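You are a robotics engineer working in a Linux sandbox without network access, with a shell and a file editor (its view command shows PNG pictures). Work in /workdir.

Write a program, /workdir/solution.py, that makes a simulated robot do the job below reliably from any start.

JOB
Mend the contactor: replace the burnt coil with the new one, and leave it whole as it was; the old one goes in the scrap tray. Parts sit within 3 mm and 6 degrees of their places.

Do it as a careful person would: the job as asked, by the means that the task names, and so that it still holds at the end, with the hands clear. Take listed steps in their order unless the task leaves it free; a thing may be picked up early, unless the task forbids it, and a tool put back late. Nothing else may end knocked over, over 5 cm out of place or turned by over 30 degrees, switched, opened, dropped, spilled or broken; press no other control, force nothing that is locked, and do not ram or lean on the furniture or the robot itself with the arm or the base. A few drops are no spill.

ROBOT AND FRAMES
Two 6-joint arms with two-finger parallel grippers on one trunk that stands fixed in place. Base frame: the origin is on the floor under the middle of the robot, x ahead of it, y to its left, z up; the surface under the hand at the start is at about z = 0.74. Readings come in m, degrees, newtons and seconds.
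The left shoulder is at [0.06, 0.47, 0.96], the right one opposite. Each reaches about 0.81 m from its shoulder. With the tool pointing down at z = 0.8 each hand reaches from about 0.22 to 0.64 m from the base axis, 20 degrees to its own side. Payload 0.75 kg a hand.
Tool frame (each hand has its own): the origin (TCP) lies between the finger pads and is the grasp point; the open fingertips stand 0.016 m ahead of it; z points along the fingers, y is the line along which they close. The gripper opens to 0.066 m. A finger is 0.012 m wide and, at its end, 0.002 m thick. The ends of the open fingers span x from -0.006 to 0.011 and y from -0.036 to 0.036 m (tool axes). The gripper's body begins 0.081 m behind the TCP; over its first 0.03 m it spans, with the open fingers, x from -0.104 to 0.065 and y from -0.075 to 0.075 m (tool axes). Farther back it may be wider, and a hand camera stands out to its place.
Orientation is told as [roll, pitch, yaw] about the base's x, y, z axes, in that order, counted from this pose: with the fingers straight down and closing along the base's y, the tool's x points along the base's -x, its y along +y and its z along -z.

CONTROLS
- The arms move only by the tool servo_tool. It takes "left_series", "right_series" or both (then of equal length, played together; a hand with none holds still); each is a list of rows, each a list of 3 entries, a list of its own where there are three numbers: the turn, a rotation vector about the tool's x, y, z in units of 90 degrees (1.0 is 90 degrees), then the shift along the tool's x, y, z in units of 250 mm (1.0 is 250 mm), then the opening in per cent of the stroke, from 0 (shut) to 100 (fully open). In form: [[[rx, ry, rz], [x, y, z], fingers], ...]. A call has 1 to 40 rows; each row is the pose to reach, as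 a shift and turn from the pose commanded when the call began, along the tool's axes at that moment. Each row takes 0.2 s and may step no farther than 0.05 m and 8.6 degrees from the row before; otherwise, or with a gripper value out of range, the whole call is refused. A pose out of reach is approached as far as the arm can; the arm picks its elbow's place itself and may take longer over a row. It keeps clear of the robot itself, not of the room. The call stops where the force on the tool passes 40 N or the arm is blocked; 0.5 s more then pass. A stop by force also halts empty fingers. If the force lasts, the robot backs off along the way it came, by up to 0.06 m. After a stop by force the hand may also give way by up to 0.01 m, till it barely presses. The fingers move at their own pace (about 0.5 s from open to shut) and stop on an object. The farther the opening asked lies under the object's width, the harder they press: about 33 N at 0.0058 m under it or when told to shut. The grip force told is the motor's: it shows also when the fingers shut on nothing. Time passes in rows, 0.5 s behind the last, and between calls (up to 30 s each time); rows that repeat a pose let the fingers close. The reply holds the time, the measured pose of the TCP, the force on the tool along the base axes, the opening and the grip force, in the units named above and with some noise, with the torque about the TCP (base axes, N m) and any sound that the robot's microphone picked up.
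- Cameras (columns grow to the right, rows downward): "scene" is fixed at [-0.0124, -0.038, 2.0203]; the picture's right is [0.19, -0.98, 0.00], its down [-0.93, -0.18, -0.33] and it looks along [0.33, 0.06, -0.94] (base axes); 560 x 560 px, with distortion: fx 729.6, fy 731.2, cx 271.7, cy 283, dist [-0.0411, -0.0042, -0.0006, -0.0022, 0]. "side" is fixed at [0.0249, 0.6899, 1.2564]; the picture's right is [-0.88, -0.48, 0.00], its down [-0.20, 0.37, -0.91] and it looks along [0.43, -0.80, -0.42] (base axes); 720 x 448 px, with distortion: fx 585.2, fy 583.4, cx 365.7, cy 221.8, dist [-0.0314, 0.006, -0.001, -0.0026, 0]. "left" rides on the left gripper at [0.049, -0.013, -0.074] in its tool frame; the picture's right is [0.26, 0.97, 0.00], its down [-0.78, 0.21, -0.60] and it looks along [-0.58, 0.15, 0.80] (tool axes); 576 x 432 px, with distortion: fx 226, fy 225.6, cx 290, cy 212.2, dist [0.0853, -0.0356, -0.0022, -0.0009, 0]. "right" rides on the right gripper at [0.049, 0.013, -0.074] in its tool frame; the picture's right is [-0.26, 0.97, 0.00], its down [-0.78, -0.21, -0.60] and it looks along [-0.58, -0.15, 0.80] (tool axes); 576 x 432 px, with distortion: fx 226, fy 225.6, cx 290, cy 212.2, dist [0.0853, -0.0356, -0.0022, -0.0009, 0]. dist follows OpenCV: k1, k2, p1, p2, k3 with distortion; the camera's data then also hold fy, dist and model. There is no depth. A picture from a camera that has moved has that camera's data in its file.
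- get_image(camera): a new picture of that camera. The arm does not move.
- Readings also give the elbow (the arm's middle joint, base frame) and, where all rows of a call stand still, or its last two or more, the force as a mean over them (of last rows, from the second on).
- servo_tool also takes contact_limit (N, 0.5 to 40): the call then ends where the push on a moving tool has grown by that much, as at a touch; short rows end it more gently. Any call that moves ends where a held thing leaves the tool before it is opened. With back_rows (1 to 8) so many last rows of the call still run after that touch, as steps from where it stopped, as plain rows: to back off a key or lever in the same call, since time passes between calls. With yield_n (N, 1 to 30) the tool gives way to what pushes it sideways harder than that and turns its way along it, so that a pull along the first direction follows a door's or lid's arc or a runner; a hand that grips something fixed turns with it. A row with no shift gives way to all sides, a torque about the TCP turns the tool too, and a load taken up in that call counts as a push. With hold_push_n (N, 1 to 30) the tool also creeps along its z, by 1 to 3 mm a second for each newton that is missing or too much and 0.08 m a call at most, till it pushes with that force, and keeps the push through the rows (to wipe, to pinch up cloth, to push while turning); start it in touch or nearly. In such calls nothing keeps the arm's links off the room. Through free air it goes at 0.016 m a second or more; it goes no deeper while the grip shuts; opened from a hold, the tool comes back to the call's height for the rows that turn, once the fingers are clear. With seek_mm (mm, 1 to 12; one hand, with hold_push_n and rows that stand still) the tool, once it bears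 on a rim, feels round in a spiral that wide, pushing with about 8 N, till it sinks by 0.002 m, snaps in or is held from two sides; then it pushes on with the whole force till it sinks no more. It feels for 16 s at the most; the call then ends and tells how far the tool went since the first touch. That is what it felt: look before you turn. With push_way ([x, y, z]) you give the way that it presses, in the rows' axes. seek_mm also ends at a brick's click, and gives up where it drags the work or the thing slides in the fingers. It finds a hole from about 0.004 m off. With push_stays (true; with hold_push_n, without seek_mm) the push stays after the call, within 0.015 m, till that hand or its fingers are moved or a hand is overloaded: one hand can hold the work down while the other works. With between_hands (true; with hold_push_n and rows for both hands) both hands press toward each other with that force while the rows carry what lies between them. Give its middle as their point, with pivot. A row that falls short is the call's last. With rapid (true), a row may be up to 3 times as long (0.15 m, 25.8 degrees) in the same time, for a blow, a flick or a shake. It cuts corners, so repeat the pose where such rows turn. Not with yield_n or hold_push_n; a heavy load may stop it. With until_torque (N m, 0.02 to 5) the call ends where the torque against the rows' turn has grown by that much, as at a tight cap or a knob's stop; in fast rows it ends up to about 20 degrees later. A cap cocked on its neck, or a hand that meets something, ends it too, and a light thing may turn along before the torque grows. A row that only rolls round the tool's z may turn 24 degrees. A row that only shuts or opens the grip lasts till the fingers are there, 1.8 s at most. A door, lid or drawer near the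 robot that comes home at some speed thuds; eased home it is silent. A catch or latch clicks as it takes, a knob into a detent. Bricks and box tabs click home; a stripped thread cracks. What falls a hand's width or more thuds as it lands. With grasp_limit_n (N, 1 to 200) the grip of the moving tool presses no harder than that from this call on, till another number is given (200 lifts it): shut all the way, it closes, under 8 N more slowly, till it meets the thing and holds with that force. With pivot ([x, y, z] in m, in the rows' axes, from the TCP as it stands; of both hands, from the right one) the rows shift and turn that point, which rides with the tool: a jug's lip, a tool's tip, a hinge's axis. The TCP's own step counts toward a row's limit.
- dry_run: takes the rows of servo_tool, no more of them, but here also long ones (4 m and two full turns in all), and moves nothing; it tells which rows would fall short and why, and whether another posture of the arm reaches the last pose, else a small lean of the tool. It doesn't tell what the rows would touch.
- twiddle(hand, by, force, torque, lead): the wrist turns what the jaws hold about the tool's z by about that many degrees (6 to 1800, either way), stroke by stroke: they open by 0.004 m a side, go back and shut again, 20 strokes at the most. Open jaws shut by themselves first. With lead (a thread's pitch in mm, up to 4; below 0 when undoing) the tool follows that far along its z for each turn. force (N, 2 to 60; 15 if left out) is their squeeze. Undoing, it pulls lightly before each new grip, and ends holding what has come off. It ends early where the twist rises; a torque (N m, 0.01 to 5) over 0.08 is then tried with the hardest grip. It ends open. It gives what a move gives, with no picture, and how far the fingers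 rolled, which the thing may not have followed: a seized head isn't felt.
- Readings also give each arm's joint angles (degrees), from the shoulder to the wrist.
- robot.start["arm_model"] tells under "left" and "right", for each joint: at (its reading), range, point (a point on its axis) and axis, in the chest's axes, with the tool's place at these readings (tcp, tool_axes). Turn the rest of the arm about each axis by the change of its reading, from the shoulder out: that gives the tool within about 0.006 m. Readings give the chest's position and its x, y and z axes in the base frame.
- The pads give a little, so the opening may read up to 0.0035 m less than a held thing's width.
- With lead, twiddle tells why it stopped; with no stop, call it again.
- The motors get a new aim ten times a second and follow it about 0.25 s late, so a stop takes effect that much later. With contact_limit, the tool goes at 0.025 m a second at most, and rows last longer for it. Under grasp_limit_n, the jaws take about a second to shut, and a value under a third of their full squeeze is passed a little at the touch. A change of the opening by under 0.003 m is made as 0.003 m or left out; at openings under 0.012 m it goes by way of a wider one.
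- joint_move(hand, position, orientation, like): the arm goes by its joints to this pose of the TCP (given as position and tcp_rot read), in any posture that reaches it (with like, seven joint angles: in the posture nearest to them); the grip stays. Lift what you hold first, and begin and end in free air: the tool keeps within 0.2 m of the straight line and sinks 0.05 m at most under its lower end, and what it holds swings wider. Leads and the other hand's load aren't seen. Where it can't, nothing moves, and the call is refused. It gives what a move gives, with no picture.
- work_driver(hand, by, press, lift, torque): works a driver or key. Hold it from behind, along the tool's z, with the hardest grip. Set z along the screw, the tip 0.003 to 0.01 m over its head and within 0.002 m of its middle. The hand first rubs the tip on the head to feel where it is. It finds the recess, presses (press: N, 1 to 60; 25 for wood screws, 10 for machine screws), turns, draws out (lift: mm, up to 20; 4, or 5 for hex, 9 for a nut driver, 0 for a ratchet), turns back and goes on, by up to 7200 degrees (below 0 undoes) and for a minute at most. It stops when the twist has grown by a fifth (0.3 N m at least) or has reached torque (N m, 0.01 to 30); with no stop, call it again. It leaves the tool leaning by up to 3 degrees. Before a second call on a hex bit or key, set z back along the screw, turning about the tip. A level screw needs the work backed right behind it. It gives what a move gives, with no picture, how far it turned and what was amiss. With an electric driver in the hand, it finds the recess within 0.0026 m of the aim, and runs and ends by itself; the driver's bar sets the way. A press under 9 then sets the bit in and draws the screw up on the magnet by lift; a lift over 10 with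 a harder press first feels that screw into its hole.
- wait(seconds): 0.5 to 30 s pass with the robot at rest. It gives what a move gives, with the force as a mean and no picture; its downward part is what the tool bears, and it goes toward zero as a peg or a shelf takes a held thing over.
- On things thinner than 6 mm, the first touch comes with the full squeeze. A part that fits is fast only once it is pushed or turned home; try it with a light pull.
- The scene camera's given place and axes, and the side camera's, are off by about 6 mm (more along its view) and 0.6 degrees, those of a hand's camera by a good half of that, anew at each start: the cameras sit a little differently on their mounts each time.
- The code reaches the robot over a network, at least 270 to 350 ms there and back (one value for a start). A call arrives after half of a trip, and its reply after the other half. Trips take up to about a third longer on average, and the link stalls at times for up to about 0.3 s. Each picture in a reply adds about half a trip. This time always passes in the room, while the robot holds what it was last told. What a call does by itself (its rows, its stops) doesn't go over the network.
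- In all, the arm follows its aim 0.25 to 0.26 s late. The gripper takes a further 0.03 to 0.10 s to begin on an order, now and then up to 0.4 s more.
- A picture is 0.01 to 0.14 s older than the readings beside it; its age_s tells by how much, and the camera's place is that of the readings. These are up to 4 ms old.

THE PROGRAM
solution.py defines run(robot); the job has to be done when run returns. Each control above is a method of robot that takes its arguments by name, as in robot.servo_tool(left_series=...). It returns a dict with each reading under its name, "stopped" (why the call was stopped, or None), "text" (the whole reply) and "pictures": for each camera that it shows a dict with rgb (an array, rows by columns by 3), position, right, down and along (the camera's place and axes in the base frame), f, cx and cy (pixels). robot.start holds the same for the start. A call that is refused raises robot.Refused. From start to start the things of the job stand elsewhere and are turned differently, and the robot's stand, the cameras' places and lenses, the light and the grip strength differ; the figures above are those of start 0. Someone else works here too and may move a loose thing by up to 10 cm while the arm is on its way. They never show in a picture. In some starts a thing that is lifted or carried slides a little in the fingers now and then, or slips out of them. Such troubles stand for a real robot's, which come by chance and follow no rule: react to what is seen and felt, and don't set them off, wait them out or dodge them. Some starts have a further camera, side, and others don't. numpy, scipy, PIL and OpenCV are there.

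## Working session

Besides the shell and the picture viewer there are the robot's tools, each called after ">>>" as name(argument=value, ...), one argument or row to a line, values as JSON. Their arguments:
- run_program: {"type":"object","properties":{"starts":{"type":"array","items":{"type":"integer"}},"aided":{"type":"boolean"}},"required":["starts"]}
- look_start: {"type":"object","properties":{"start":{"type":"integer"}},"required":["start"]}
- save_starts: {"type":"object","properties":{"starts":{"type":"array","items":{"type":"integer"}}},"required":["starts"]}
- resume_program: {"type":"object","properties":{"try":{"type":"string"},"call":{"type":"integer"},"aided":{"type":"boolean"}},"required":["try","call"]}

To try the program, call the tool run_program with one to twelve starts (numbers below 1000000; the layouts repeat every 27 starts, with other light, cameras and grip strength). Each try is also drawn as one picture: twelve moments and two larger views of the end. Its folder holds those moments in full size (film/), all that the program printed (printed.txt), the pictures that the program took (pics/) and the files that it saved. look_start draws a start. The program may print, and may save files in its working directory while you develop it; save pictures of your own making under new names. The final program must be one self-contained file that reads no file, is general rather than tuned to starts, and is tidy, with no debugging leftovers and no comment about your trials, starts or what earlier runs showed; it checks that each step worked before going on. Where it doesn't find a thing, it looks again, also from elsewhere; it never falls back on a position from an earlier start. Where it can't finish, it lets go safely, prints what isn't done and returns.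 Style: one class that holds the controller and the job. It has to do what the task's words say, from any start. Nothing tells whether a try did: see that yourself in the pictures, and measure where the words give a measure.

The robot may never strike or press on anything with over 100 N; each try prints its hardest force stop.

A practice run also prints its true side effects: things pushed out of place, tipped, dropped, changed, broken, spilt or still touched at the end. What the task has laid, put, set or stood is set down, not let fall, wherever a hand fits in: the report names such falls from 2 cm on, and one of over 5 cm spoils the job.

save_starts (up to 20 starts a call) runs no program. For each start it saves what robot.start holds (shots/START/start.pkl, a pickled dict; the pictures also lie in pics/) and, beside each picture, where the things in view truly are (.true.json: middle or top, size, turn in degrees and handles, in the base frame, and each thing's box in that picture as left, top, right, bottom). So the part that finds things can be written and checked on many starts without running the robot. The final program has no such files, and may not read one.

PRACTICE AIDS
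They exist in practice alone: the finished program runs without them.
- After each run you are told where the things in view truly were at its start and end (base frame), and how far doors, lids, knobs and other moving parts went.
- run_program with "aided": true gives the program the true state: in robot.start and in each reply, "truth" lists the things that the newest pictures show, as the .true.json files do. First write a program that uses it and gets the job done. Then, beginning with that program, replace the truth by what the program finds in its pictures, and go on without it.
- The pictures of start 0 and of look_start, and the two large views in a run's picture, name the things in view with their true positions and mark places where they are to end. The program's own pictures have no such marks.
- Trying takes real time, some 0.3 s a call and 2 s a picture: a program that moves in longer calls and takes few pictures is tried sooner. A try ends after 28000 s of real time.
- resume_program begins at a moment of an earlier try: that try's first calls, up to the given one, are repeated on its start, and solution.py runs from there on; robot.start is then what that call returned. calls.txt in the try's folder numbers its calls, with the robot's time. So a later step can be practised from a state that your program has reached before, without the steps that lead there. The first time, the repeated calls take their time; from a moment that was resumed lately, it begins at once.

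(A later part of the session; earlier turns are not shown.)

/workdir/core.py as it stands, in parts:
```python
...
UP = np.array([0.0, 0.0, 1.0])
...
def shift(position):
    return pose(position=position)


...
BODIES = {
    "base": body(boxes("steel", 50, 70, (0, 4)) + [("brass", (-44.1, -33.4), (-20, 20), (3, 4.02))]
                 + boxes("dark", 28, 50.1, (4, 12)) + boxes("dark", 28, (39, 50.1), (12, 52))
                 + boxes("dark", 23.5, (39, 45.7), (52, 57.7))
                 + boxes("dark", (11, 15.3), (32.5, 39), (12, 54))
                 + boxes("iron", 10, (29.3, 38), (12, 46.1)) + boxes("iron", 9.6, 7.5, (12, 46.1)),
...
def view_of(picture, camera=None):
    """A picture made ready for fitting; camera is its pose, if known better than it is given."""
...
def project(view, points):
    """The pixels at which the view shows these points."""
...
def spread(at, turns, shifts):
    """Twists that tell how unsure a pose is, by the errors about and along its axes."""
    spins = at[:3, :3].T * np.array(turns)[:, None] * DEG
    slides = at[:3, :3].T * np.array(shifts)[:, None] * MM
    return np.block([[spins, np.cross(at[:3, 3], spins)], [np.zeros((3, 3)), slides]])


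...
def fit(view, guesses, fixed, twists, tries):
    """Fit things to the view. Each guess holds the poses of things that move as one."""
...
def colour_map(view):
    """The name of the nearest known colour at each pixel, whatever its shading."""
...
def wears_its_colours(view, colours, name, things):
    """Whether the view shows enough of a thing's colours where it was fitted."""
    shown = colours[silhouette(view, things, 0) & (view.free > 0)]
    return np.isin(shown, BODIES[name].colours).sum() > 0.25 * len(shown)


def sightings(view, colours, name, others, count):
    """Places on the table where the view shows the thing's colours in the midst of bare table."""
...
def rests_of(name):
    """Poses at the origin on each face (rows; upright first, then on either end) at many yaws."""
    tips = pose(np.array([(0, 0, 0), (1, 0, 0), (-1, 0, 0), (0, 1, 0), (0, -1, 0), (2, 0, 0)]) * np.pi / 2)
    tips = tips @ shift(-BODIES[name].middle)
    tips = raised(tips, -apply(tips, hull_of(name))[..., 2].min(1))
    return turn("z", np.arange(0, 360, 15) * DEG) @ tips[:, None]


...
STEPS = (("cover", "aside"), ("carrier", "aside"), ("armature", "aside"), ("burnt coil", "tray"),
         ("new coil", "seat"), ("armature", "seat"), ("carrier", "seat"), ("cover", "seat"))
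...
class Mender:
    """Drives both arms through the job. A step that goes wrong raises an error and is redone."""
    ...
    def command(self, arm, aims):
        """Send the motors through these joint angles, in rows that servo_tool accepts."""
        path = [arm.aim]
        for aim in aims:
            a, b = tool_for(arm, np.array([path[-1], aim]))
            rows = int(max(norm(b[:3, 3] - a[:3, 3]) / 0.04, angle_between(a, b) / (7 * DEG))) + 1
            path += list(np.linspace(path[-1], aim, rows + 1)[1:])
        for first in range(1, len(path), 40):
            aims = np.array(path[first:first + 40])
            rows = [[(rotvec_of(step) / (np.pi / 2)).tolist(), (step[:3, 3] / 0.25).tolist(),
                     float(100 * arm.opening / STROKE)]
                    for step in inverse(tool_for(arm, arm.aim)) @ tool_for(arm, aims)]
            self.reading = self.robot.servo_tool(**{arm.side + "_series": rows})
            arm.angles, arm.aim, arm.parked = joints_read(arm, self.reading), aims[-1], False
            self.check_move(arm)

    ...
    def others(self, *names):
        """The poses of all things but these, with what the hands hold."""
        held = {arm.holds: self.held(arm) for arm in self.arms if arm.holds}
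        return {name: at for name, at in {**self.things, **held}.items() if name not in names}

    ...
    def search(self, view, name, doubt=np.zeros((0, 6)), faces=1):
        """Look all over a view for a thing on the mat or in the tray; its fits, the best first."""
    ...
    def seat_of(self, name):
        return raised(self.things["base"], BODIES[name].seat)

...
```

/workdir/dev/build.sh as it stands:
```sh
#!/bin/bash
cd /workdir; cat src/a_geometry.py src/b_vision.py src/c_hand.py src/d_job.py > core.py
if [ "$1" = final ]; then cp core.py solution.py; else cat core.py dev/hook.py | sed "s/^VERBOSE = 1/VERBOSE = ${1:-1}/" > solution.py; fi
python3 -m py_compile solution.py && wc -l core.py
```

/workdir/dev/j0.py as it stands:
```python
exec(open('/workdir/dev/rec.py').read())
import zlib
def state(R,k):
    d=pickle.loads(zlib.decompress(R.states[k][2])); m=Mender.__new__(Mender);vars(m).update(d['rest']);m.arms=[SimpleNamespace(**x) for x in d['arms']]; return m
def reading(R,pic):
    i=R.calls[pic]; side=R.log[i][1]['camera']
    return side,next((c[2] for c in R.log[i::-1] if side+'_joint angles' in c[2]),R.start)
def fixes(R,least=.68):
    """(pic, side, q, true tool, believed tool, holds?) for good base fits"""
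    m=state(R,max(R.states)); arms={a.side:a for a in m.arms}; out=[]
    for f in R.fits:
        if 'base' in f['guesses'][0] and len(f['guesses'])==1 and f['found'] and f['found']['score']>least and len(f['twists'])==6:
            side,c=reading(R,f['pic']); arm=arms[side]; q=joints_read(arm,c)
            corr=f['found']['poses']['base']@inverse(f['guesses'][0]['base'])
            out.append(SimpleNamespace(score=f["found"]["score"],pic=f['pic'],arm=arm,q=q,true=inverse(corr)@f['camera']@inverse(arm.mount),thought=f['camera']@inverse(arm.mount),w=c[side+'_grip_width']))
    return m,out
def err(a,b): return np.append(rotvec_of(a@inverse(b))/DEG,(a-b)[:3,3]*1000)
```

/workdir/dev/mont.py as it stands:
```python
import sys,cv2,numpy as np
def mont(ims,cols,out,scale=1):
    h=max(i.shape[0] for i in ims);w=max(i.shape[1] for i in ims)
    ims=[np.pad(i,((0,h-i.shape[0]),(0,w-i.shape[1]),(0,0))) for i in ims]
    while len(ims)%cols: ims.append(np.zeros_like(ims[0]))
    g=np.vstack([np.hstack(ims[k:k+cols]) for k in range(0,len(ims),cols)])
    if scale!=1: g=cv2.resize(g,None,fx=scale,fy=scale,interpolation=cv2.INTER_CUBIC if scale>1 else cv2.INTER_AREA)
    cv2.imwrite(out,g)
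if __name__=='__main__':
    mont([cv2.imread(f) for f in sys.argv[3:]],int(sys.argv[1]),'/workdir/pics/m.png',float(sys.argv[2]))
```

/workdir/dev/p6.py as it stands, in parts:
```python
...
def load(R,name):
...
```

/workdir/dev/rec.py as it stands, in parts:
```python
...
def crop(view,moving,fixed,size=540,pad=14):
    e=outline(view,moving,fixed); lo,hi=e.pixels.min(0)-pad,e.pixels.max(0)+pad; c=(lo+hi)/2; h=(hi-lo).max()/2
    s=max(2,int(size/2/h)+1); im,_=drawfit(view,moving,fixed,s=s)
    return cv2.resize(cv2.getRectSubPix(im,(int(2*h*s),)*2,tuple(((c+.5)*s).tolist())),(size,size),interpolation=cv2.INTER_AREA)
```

View /workdir/pics/m298.png

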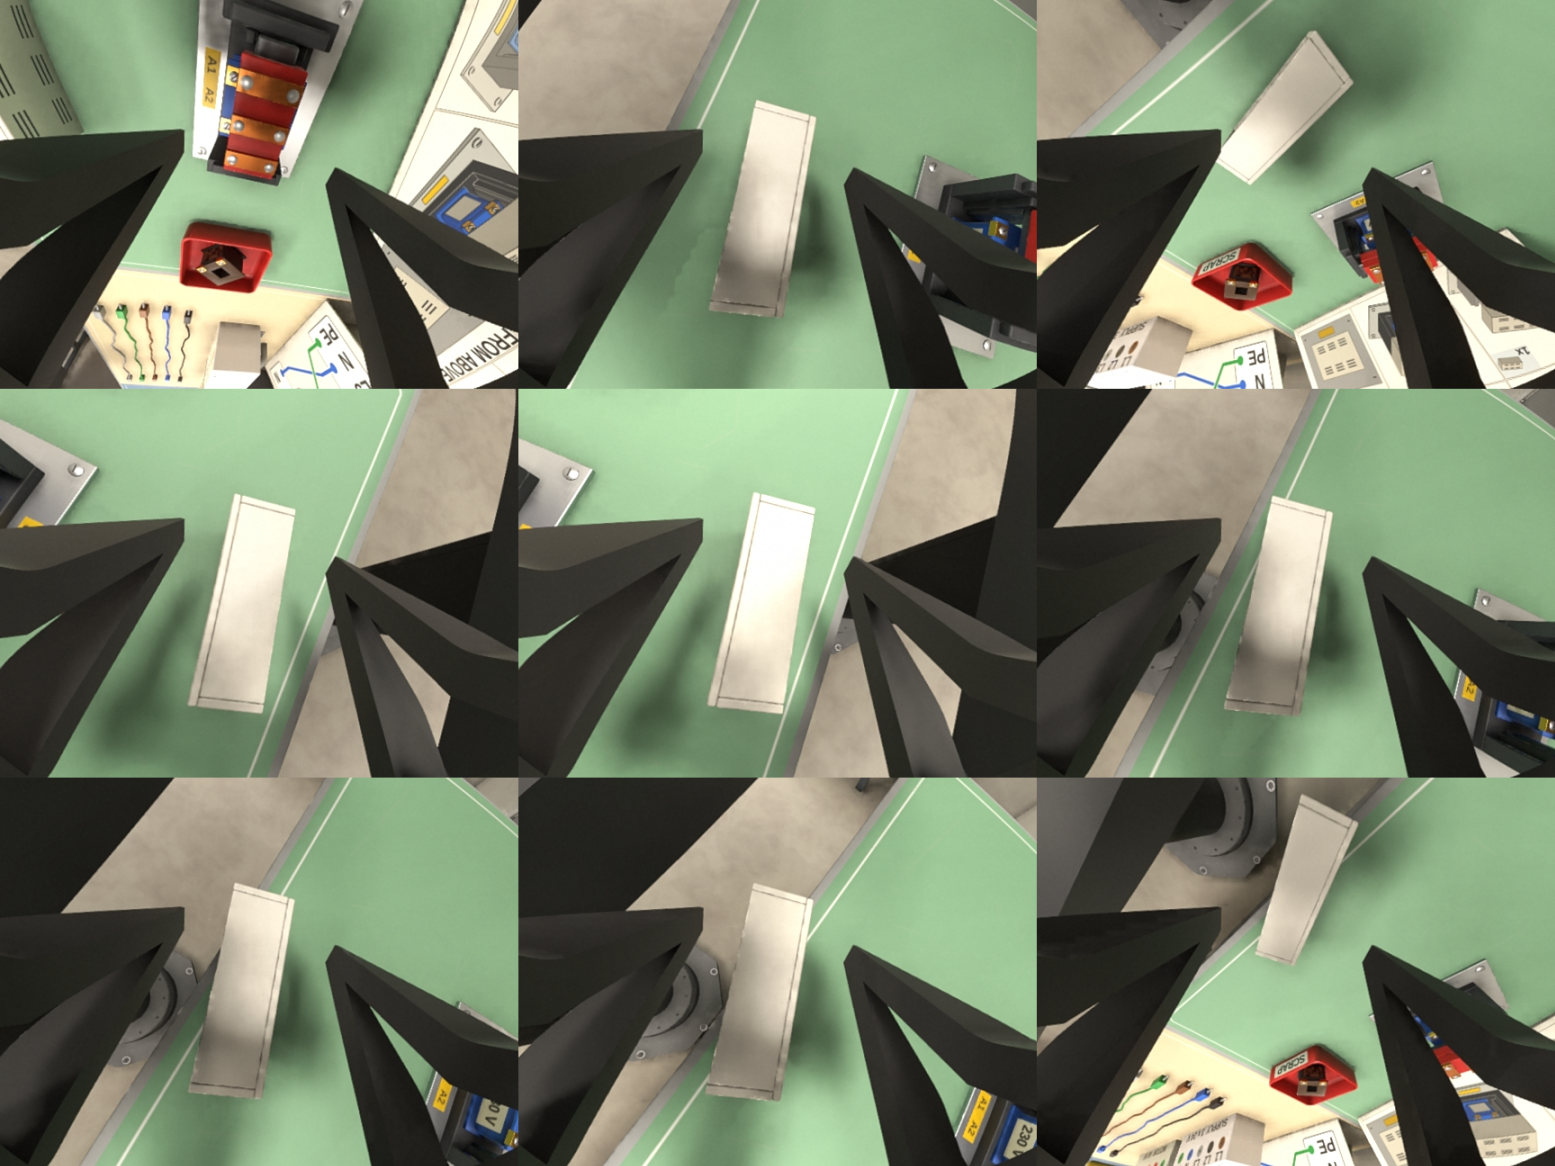

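View /workdir/pics/m300.png

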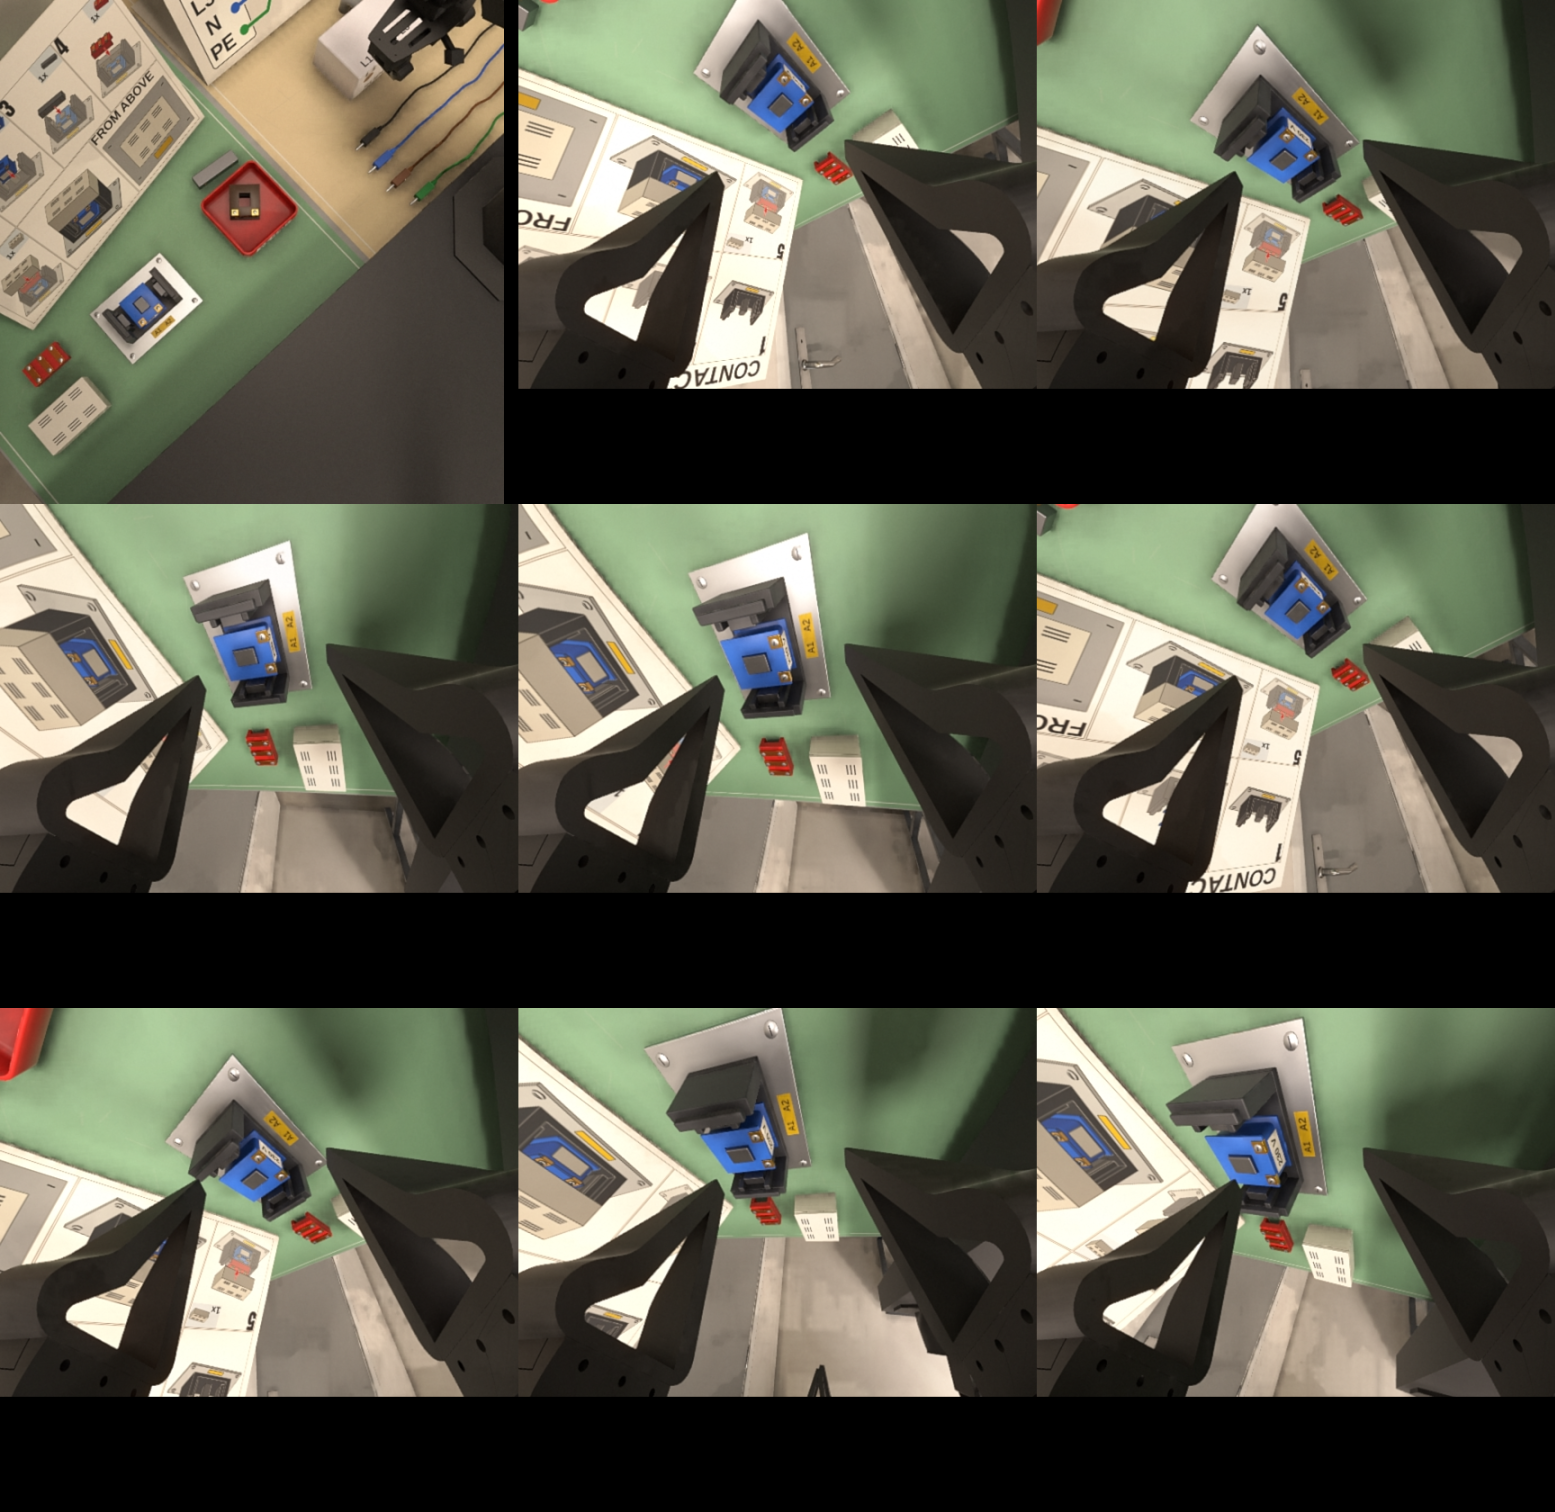

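```bash
cd /workdir; cat dev/hook.py | head -90; cat runs/066_start300/pics/235_scene.json | head -c 700; echo; grep -h "pick cover\|pick.*cover" runs/067_start298/log.txt | head -5; grep -v '^     mv\|^   fit\|mount' runs/067_start298/log.txt | head -20
```

```text
# ================================================================= development hooks
import pickle, time, traceback, sys
np.set_printoptions(suppress=True, precision=2, linewidth=200)
VERBOSE = 1
_fit = fit
_state = dict(n=0, robot=None)
def _t(): return _state['m'].reading['time']
def fit(view, guesses, fixed, twists, tries):
    f = _fit(view, guesses, fixed, twists, tries)
    _state['fits'].append(dict(pic=_state['n'] - 1, camera=view.camera.copy(), guesses=guesses, fixed=fixed, twists=twists, tries=tries, free=np.packbits(view.free), found=f and dict(poses=f.poses, score=f.score)))
    if f:
        n = list(f.poses)[0]; g = guesses[f.index][n]
        print(f'   fit p{_state["n"]-1} {list(f.poses)} s={f.score:.2f} n={f.size:.0f} u={f.surprise:.1f} d={(middle_of(n, f.poses[n]) - middle_of(n, g)) * 1000} r={rotvec_of(f.correction) / DEG}')
    else: print('   fit none', list(guesses[0]))
    return f
class Proxy:
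    def __init__(s, robot): s.r = robot; s.start = robot.start; s.Refused = robot.Refused; s.log = []
    def __getattr__(s, name):
        def call(**kw):
            o = getattr(s.r, name)(**kw)
            if name == 'get_image':
                _state['n'] += 1
                q = dict(o); q['pictures'] = {k: dict(p, rgb=None) for k, p in o['pictures'].items()}
                s.log.append((name, kw, q))
                if 'truth' in o: s.truth = o['truth']
            else: s.log.append((name, kw, o))
            return o
        return call
import zlib, base64
def snap(m, what, *a):
    _state['states'][len(m.robot.log)] = (what, a and a[0], zlib.compress(pickle.dumps(dict(arms=[vars(x) for x in m.arms], args=a, rest={k: v for k, v in vars(m).items() if k not in ('robot', 'arms', 'reading')}))))
class Dev(Mender):
    def advance(s, *a): snap(s, 'advance', *a); return Mender.advance(s, *a)
    def insert(s, arm, *a): snap(s, 'insert', arm.holds, arm.side, *a); return Mender.insert(s, arm, *a)
    def recover(s, *a): snap(s, 'recover'); return Mender.recover(s, *a)
    def follow(s, arm, path, free=True):
        q0 = arm.angles; f0 = arm.trim.copy(); l0 = arm.aim - q0; by = sys._getframe(1).f_code.co_name
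        try: Mender.follow(s, arm, path, free)
        finally:
            q1 = arm.angles; qg = path[-1]; e = (s.tool(arm) - s.tool(arm, qg))[:3, 3] * 1000
            _state['moves'].append(dict(side=arm.side, q0=q0, q1=q1, qg=qg, f0=f0, l0=l0, l1=arm.aim - q1, free=free, n=len(path), e=e, F=s.reading[arm.side + '_wrist_force'], by=by, t=_t()))
            if VERBOSE > 1: print(f'     mv t={_t():.0f} {by} n={len(path)} z={(s.tool(arm)[2,3]-TABLE)*1000:.1f} e={e} want={(qg-q0)/DEG} miss={(q1-qg)/DEG} F={s.reading[arm.side+"_wrist_force"]}')
    def command(s, arm, aims):
        try: Mender.command(s, arm, aims)
        finally:
            if s.reading.get('heard') or s.reading['stopped']: print(f'  t={_t():.0f} call {len(s.robot.log)} HEARD {s.reading.get("heard")} STOP {s.reading["stopped"]} F={s.reading[arm.side+"_wrist_force"]} w={s.width(arm)*1000:.1f}')
    def see_grip(s, arm, view, *a):
        g = arm.grip; ok = Mender.see_grip(s, arm, view, *a); d = (arm.grip - g)[:3, 3] * 1000; r = rotvec_of(arm.grip @ inverse(g)) / DEG
        if norm(d) > 1.5 or norm(r) > 1.5: print(f'  t={_t():.0f} p{_state["n"]-1} grip moved {d} {r}')
        if not ok: print('  UNSEEN grip')
        return ok
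    def persist(s, step, *a):
        def traced(*b):
            try: return step(*b)
            except (RuntimeError, s.robot.Refused): raise
            except Exception: print('CRASH', traceback.format_exc()); raise
        return Mender.persist(s, traced, *a)
    def calibrate(s, arm, picture):
        Mender.calibrate(s, arm, picture)
        if VERBOSE > 1: print('   mount', arm.side, round(arm.mount_score, 2), arm.mount[:3, 3] * 1000)
    def plan(s, name, where):
        r = Mender.plan(s, name, where)
        arm, g, goal, via = r; a, b = s.things[name] @ g, goal @ g
        d = lambda t: f'{t[:3,3]*1000} lean {np.arcsin(t[2,0])/-DEG:.0f} span {norm(t[:3,3]-arm.lengths[2]*t[:3,2]-arm.shoulder):.3f} roll {s.joints(arm,t)[5]/DEG:.0f}'
        print(f't={_t():.0f} call {len(s.robot.log)} p{_state["n"]} PLAN {name}->{where} {arm.side} via={via} up={s.things[name][2,:3].round(1)}>{goal[2,:3].round()} from {d(a)} to {d(b)}')
        return r
    def plan_shove(s, name):
        r = Mender.plan_shove(s, name)
        print(f't={_t():.0f} SHOVE {name}', r and (r[0].side, (s.things[name] @ r[1])[:3, 3] * 1000, (s.things[name] @ r[1])[:3, 2], r[2][:3, 3] * 1000)); return r
    def see_neighbours(s, name):
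        old = dict(s.things); Mender.see_neighbours(s, name)
        print(f'  t={_t():.0f} NEIGHBOURS', {k: (s.things[k] - old[k])[:3, 3] * 1000 for k in old if s.things[k] is not old[k]})
    def search(s, view, name, *a):
        r = Mender.search(s, view, name, *a)
        print(f'  t={_t():.0f} p{_state["n"]-1} SEARCH {name}', *[f'{f.score:.2f}/{f.size:.0f} {middle_of(name, f.at)[:2]*1000} up={f.at[2,:3].round()};' for f in r]); return r
    def look_aslant(s, place, name):
        r = Mender.look_aslant(s, place, name); print(f'  t={_t():.0f} p{_state["n"]-1} PERCH {name} {place*1000} {r[0]:.2f}'); return r
    def set_fingers(s, arm, o):
        Mender.set_fingers(s, arm, o)
        if o == 0: print(f'  t={_t():.0f} grip {s.width(arm)*1000:.1f} F={s.reading[arm.side+"_wrist_force"]} skew={rotvec_of(arm.skew)/DEG} off={arm.offset*1000} bias={arm.bias/DEG}')
    def line_up(s, arm, seat, *a):
        Mender.line_up(s, arm, seat, *a); m = inverse(seat) @ s.tool(arm) @ arm.grip
        print(f'  t={_t():.0f} p{_state["n"]-1} entered {m[:3,3]*1000} {rotvec_of(m)/DEG}')
    def descend(s, arm, goal, *a):
        r = Mender.descend(s, arm, goal, *a)
        print(f'  t={_t():.0f} descend touch={r} e={(s.tool(arm)-goal)[:3,3]*1000} F={s.reading[arm.side+"_wrist_force"]}')
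        return r
    def sink(s, arm, seat):
{"position": [0.1787, -0.0504, 1.6621], "right": [-0.6745, -0.7383, 0.0], "down": [-0.7257, 0.6629, -0.1844], "along": [0.1362, -0.1244, -0.9828], "f": 677.7, "cx": 271.7, "cy": 283.0, "fy": 679.2, "dist": [-0.0411, -0.0042, -0.0006, -0.0022, 0], "model": "radial", "age_s": 0.031}
  t=8 p0 SEARCH base 0.90/396 [502.04 200.05] up=[0. 0. 1.]; 0.30/362 [221.9  121.53] up=[0. 0. 1.]; 0.30/384 [222.22 204.41] up=[0. 0. 1.];
  t=8 p0 SEARCH tray 0.67/341 [505.35 -20.17] up=[0. 0. 1.]; 0.23/328 [448.26 -50.93] up=[0. 0. 1.]; 0.12/236 [543.8  -63.48] up=[0. 0. 1.];
  t=8 p0 SEARCH new coil 0.94/184 [401.77 -45.45] up=[0. 0. 1.]; 0.94/184 [401.77 -45.46] up=[0. 0. 1.]; 0.94/184 [401.77 -45.47] up=[0. 0. 1.];
t=8 call 3 p1 PLAN cover->aside left via=aside up=[0. 0. 1.]>[0. 0. 1.] from [502.04 199.13 822.15] lean 5 span 0.513 roll 62 to [360.   179.08 770.15] lean 5 span 0.406 roll 52
  t=34 descend touch=False e=[ 0.11 -0.17  0.34] F=[-9.4, 6.2, 2.1]
  t=35 call 13 HEARD pop STOP None F=[-6.1, 3.1, 3.4] w=55.1
  t=35 grip 55.1 F=[-6.1, 3.1, 3.4] skew=[ 0.08  0.1  -0.03] off=[ 3.28 -3.75 -2.56] bias=[ 0.24  0.1   0.1   2.04  0.85 -1.68]
  t=39 p3 grip moved [-0.09 -1.79  0.33] [-0.    0.11  0.4 ]
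  t=45 descend touch=True e=[ 0.08 -0.84 24.23] F=[-5.4, 6.1, 16.5]
t=50 call 24 p5 PLAN carrier->aside left via=aside up=[0. 0. 1.]>[0. 0. 1.] from [502.04 197.55 817.  ] lean -0 span 0.522 roll 61 to [380.  317.5 764. ] lean -0 span 0.354 roll 68
  t=65 descend touch=False e=[-0.21  1.38  1.  ] F=[-6.1, 4.5, 4.2]
  t=70 grip 31.3 F=[8.7, -4.9, -0.4] skew=[0.1  0.12 0.28] off=[ 2.33 -2.28  1.27] bias=[ 0.26  0.02  0.02  2.17  1.18 -2.02]
  t=80 descend touch=True e=[ 1.14 -0.19 23.23] F=[2.2, -0.2, 17.3]
t=85 call 48 p9 PLAN armature->aside left via=aside up=[0. 0. 1.]>[0. 0. 1.] from [502.04 197.55 810.1 ] lean -0 span 0.522 roll 61 to [480.  377.5 764. ] lean -0 span 0.430 roll 81
  t=97 descend touch=False e=[ 0.88 -0.36  0.71] F=[-4.2, 1.6, 4.3]
  t=99 grip 19.4 F=[-6.2, 4.8, 5.0] skew=[-0.06  0.01  0.05] off=[ 1.92 -1.58  1.24] bias=[ 0.18 -0.    0.01  2.21  1.12 -2.2 ]
  t=109 descend touch=True e=[ 0.85  0.4  22.7 ] F=[-7.7, 1.1, 13.9]
t=114 call 69 p13 PLAN burnt coil->tray left via=aside up=[0. 0. 1.]>[0. 0. 1.] from [502.04 197.55 782.  ] lean -0 span 0.520 roll 61 to [340.65  37.59 770.  ] lean -0 span 0.516 roll 20
  t=130 descend touch=False e=[ 1.11 -1.11  1.13] F=[3.8, -2.6, 4.7]
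  t=136 grip 47.3 F=[17.9, -11.8, -0.6] skew=[-0.07  0.14  0.03] off=[ 2.19 -1.58  1.34] bias=[ 0.2   0.01  0.07  2.2   1.09 -2.2 ]
```

```bash
cd /workdir; cat > dev/t300.py <<'EOF'
exec(open('/workdir/dev/rec.py').read())
D='/workdir/runs/066_start300/pics/'
def pic(n):
    p=json.load(open(D+n+'.json')); p['rgb']=cv2.imread(D+n+'.png')[...,::-1].copy(); return p
m=Mender.__new__(Mender); m.things={}; m.arms=[]; m.lost={}
v=view_of(pic('004_scene'))
for name in ("base","tray","new coil"):
    f=m.search(v,name); m.things[name]=f[0].at
    if name=="base": m.things.update({part:m.seat_of(part) for part,_ in STEPS[:4]})
base,tray=m.things['base'],m.things['tray']
v=view_of(pic('235_scene'))
m.things=dict(base=base,tray=tray); m.things['new coil']=m.seat_of('new coil')
for name in ('cover','carrier','burnt coil'):
    f=m.search(v,name); print(name,[(round(x.score,2),x.at[:3,3]) for x in f]); m.things[name]=f[0].at
print(m.things['tray'][:3,3], base[:3,3])
for n in ('198_scene','235_scene','267_scene'):
    v=view_of(pic(n)); c=colour_map(v)
    print(n,[p[:2] for p in sightings(v,c,'armature',m.things,8)])
    print([(round(x.score,2),round(x.evidence),x.at[:3,3]) for x in m.search(v,'armature')])
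u=project(v,np.array([[0.439,-0.224,0.756]]))[0].astype(int); print(u, np.unique(c[u[1]-5:u[1]+5,u[0]-5:u[0]+5],return_counts=True))
pickle.dump(m.things,open('/tmp/t300.pkl','wb'))
EOF
python3 dev/t300.py
```

```text
cover [(np.float64(0.8), array([0.3 , 0.18, 0.74])), (np.float64(0.8), array([0.3 , 0.18, 0.74])), (np.float64(0.38), array([0.27, 0.33, 0.74]))]
carrier [(np.float64(0.65), array([0.38, 0.16, 0.74])), (np.float64(0.65), array([0.38, 0.16, 0.74])), (np.float64(0.65), array([0.38, 0.16, 0.74]))]
burnt coil [(np.float64(0.66), array([0.15, 0.2 , 0.74])), (np.float64(0.45), array([0.15, 0.17, 0.74])), (np.float64(0.45), array([0.15, 0.17, 0.74]))]
[ 0.35 -0.22  0.74] [ 0.35 -0.    0.74]
198_scene [array([ 0.44, -0.21]), array([0.32, 0.3 ]), array([ 0.44, -0.24]), array([0.24, 0.3 ]), array([0.45, 0.13]), array([ 0.26, -0.29]), array([0.29, 0.3 ]), array([0.16, 0.15])]
[(np.float64(0.28), -14, array([0.32, 0.28, 0.74]))]
235_scene [array([ 0.44, -0.21]), array([0.32, 0.3 ]), array([ 0.44, -0.24]), array([0.24, 0.3 ]), array([0.45, 0.13]), array([ 0.26, -0.29]), array([0.16, 0.15]), array([0.29, 0.3 ])]
[(np.float64(0.3), -13, array([0.32, 0.28, 0.74]))]
267_scene [array([ 0.44, -0.21]), array([0.32, 0.3 ]), array([ 0.44, -0.24]), array([0.24, 0.3 ]), array([0.45, 0.13]), array([ 0.26, -0.29]), array([0.29, 0.3 ]), array([0.16, 0.15])]
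[(np.float64(0.3), -12, array([0.32, 0.28, 0.74]))]
[237 184] (array(['mat', 'steel'], dtype='<U6'), array([16, 84]))
```

```bash
cd /workdir; cat > dev/t300b.py <<'EOF'
exec(open('/workdir/dev/rec.py').read())
D='/workdir/runs/066_start300/pics/'
def pic(n):
    p=json.load(open(D+n+'.json')); p['rgb']=cv2.imread(D+n+'.png')[...,::-1].copy(); return p
m=Mender.__new__(Mender); m.things=pickle.load(open('/tmp/t300.pkl','rb')); m.arms=[]; m.lost={}
del m.things['burnt coil']
v=view_of(pic('235_scene')); c=colour_map(v); name='armature'; others=m.others(name)
rests=rests_of(name)[:1,:12]; ims=[]
for place in sightings(v,c,name,others,3):
    guesses=[{name:at} for at in shift(place)@rests.reshape(-1,4,4)]
    ray=place-v.camera[:3,3]
    parallax=np.append(np.zeros(3),0.5*BODIES[name].half[2]*(ray/ray[2]-UP))
    twists=np.vstack([parallax,spread(shift(place),(0.1,0.1,5),(9,9,0.5))])
    f=fit(v,guesses,others,twists,1)
    print(place*1000,f.score,f.size,f.poses[name][:3,3]*1000,wears_its_colours(v,c,name,f.poses))
    ims.append(crop(v,f.poses,others,400,30))
mont(ims,3,'/workdir/pics/m.png')
EOF
python3 dev/t300b.py; grep -h -A8 "PLAN cover.*up=\[-\?1\. \|PLAN cover.*up=\[ *-\?0\. *-\?1\. " runs/*/log.txt | grep "PLAN cover\|grip [0-9]" | cut -c1-150 | head -30
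```

```text
[ 438.75 -208.83  740.  ] 0.4016616661122814 43.67807002572914 [ 416.28 -216.47  739.99] False
[316.45 300.31 740.  ] 0.3160255413336854 76.37047958110085 [316.4  288.87 739.99] True
[158.58 206.09 740.  ] 0.6246978576117909 66.87407470869935 [162.24 206.03 740.  ] True
t=423 call 237 p43 PLAN cover->seat right via=aside up=[-0.  1.  0.]>[0. 0. 1.] from [ 302.31 -114.68  821.66] lean -50 span 0.318 roll 37 to [300.   
t=631 call 209 p39 PLAN cover->seat left via=aside up=[ 0.  1. -0.]>[0. 0. 1.] from [281.89 189.43 821.65] lean -50 span 0.257 roll -27 to [409.42 211
t=492 call 288 p53 PLAN cover->seat left via=aside up=[-0.  1.  0.]>[0. 0. 1.] from [286.52  19.62 825.31] lean -35 span 0.566 roll -51 to [280.    35
```

View /workdir/pics/m.png

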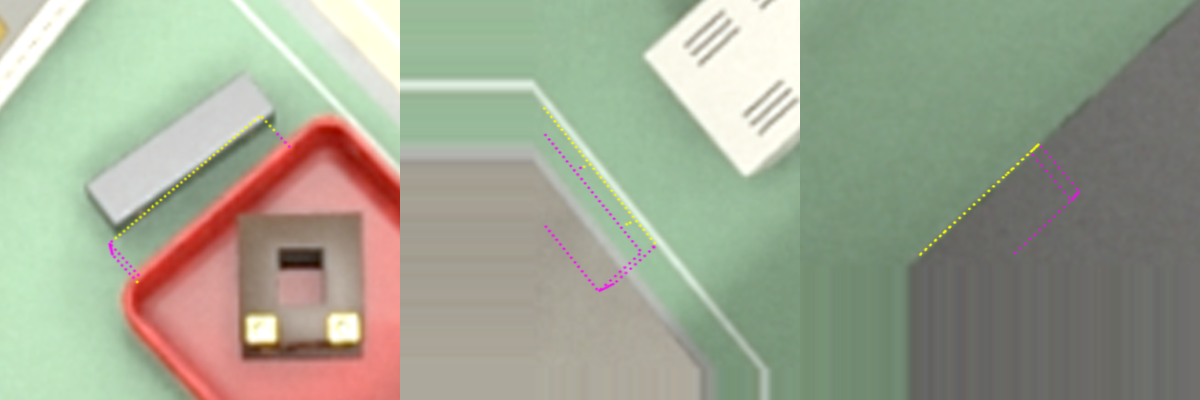

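```bash
cd /workdir; cat dev/resume.py; sed -n 90,130p dev/hook.py; grep -h "PLAN cover" runs/*/log.txt | grep -o "up=\[[^]]*\]" | sort | uniq -c | sort -rn | head; awk 'NR>250 && NR<272' runs/066_start298/calls.txt | tr '\n' ';'; echo; awk 'NR>160 && NR<200' runs/066_start300/calls.txt | tr '\n' ';'| sed 's/servo_tool/sv/g; s/get_image/IMG/g'; grep "PLAN" runs/067_start298/log.txt | cut -c1-90
```

```text
# usage: resume.py RUN CALL test.py [verbose]; without CALL lists the snapshots
import sys,pickle,base64,subprocess,zlib
d=pickle.load(open(f'/workdir/runs/{sys.argv[1]}/record.pkl','rb'))['states']
if len(sys.argv)<3: print({k:v[:2] for k,v in d.items()});sys.exit()
subprocess.run(['/workdir/dev/build.sh',(sys.argv+['1'])[4]])
call=int(sys.argv[2]); blob=d[call][2]; S=pickle.loads(zlib.decompress(blob))
if 'bias' not in S['arms'][0]:
    exec(open('/workdir/dev/j0.py').read())
    R=Rec(sys.argv[1]); F=[x for x in fixes(R,.55)[1] if R.calls[x.pic]<call]
    for a in S['arms']:
        arm=SimpleNamespace(**a); m=Mender.__new__(Mender); arm.bias=np.zeros(6)
        def true(q,skew,off):
            r=tool_for(arm,q); t=skew@r; t[:3,3]=r[:3,3]+off; return q,t
        arm.fixes=[true(*f) for f in arm.fixes]; arm.bearings=[(x.q,x.true) for x in F if x.arm.side==arm.side]
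        if arm.fixed_at is not None:
            now=true(arm.fixed_at,arm.skew,arm.offset); arm.bias=joint_biases(arm); m.adopt_fix(arm,*now)
        a.update(vars(arm)); print(arm.side,arm.bias/DEG,rotvec_of(arm.skew)/DEG,arm.offset*1000)
    blob=zlib.compress(pickle.dumps(S))
open('/workdir/solution.py','a').write(f'\nBLOB={base64.b64encode(blob)!r}\n'+open(sys.argv[3]).read())
    def sink(s, arm, seat):
        r = Mender.sink(s, arm, seat); m = inverse(seat) @ s.tool(arm) @ arm.grip
        print(f'  t={_t():.0f} sunk {r} {m[:3,3]*1000} {rotvec_of(m)/DEG}'); return r
    def see_seated(s, arm, name, *a, **k):
        Mender.see_seated(s, arm, name, *a, **k); m = inverse(s.seat_of(name)) @ s.things[name]
        print(f'  t={_t():.0f} SEATED? {name} {m[:3,3]*1000} {rotvec_of(m)/DEG}')
def run(robot):
    p = Proxy(robot); _state.update(n=0, fits=[], moves=[], states={}); m = _state['m'] = _state.get('cls', Dev)(p)
    import io, contextlib; buf = io.StringIO()
    with contextlib.redirect_stdout(buf):
        try: m.mend()
        except Exception: print('CRASH', traceback.format_exc())
        print('END t', _t(), 'calls', len(p.log), 'pics', _state['n'], 'cpu', round(time.process_time()))
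    if type(robot).__name__ != 'Offline': open('log.txt', 'w').write(buf.getvalue())
    print('\n'.join([l[:90] for l in buf.getvalue().split('\n') if l.startswith(('Trouble', 'Not done', 'END', 'CRASH')) or 'snap' in l][-7:]))
    if type(robot).__name__ != 'Offline': pickle.dump(dict(start=robot.start, log=p.log, fits=_state['fits'], moves=_state['moves'], states=_state['states']), open('record.pkl', 'wb'))

def resumed(robot, blob):
    p = Proxy(robot); _state.update(n=0, fits=[], moves=[], states={}); d = pickle.loads(zlib.decompress(base64.b64decode(blob)))
    m = _state['m'] = Dev.__new__(Dev); m.misses = dict.fromkeys(BODIES, 0); vars(m).update(d['rest']); m.robot, m.reading = p, robot.start
    m.arms = [SimpleNamespace(**x) for x in d['arms']]
    return m, d['args']
def finish(m):
    print('END t', _t(), 'calls', len(m.robot.log), 'pics', _state['n'], 'cpu', round(time.process_time()))
    pickle.dump(dict(start=m.robot.start, log=m.robot.log, fits=_state['fits'], moves=_state['moves'], states=_state['states']), open('record.pkl', 'wb'))
    324 up=[0. 0. 1.]
    188 up=[-0.  0.  1.]
     88 up=[-0. -0.  1.]
     14 up=[ 0. -0.  1.]
     12 up=[ 0.4 -0.3  0.9]
      2 up=[-0.  1.  0.]
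      2 up=[ 0.  0. -1.]
      1 up=[0.1 0.  1. ]
      1 up=[-0.2 -0.1  1. ]
      1 up=[ 0.  1. -0.]
251 469.6 s servo_tool;252 469.9 s get_image;253 473.9 s servo_tool;254 474.2 s get_image;255 476.6 s servo_tool;256 476.9 s get_image;257 479.4 s servo_tool;258 480.4 s servo_tool;259 481.5 s servo_tool;260 482.5 s servo_tool;261 483.5 s servo_tool;262 484.6 s servo_tool;263 486.0 s servo_tool;264 487.6 s servo_tool;265 489.0 s servo_tool;266 489.3 s get_image;267 496.1 s servo_tool;268 496.4 s get_image;269 500.2 s servo_tool;270 501.2 s servo_tool;271 501.5 s get_image;
161 261.6 s sv;162 262.7 s sv;163 264.2 s sv;164 265.9 s sv;165 267.5 s sv;166 272.6 s sv;167 273.0 s IMG;168 277.0 s sv;169 277.4 s IMG;170 285.1 s sv;171 289.0 s sv;172 289.4 s IMG;173 298.8 s sv;174 299.2 s IMG;175 322.8 s sv;176 323.1 s IMG;177 331.6 s sv;178 332.0 s IMG;179 345.5 s sv;180 350.8 s sv;181 351.1 s IMG;182 353.4 s sv;183 353.8 s IMG;184 355.4 s sv;185 355.8 s IMG;186 357.5 s sv;187 358.6 s sv;188 359.8 s sv;189 360.9 s sv;190 361.9 s sv;191 363.2 s sv;192 364.3 s sv;193 365.3 s sv;194 367.0 s sv;195 368.1 s sv;196 369.4 s sv;197 371.1 s sv;198 372.7 s sv;199 378.2 s sv;t=8 call 3 p1 PLAN cover->aside left via=aside up=[0. 0. 1.]>[0. 0. 1.] from [502.04 199.1
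t=50 call 24 p5 PLAN carrier->aside left via=aside up=[0. 0. 1.]>[0. 0. 1.] from [502.04 1
t=85 call 48 p9 PLAN armature->aside left via=aside up=[0. 0. 1.]>[0. 0. 1.] from [502.04 
t=114 call 69 p13 PLAN burnt coil->tray left via=aside up=[0. 0. 1.]>[0. 0. 1.] from [502.
t=151 call 94 p17 PLAN burnt coil->tray right via=tray up=[0. 0. 1.]>[0. 0. 1.] from [342.
t=194 call 118 p21 PLAN new coil->seat right via=aside up=[0. 0. 1.]>[0. 0. 1.] from [401.
t=232 call 143 p25 PLAN new coil->seat left via=seat up=[0. 0. 1.]>[0. 0. 1.] from [340.86
t=290 call 179 p31 PLAN armature->seat left via=seat up=[ 0. -0.  1.]>[0. 0. 1.] from [481
t=329 call 204 p37 PLAN carrier->seat left via=seat up=[ 0. -0.  1.]>[0. 0. 1.] from [381.
t=369 call 231 p43 PLAN cover->seat left via=seat up=[-0. -0.  1.]>[0. 0. 1.] from [361.96
```

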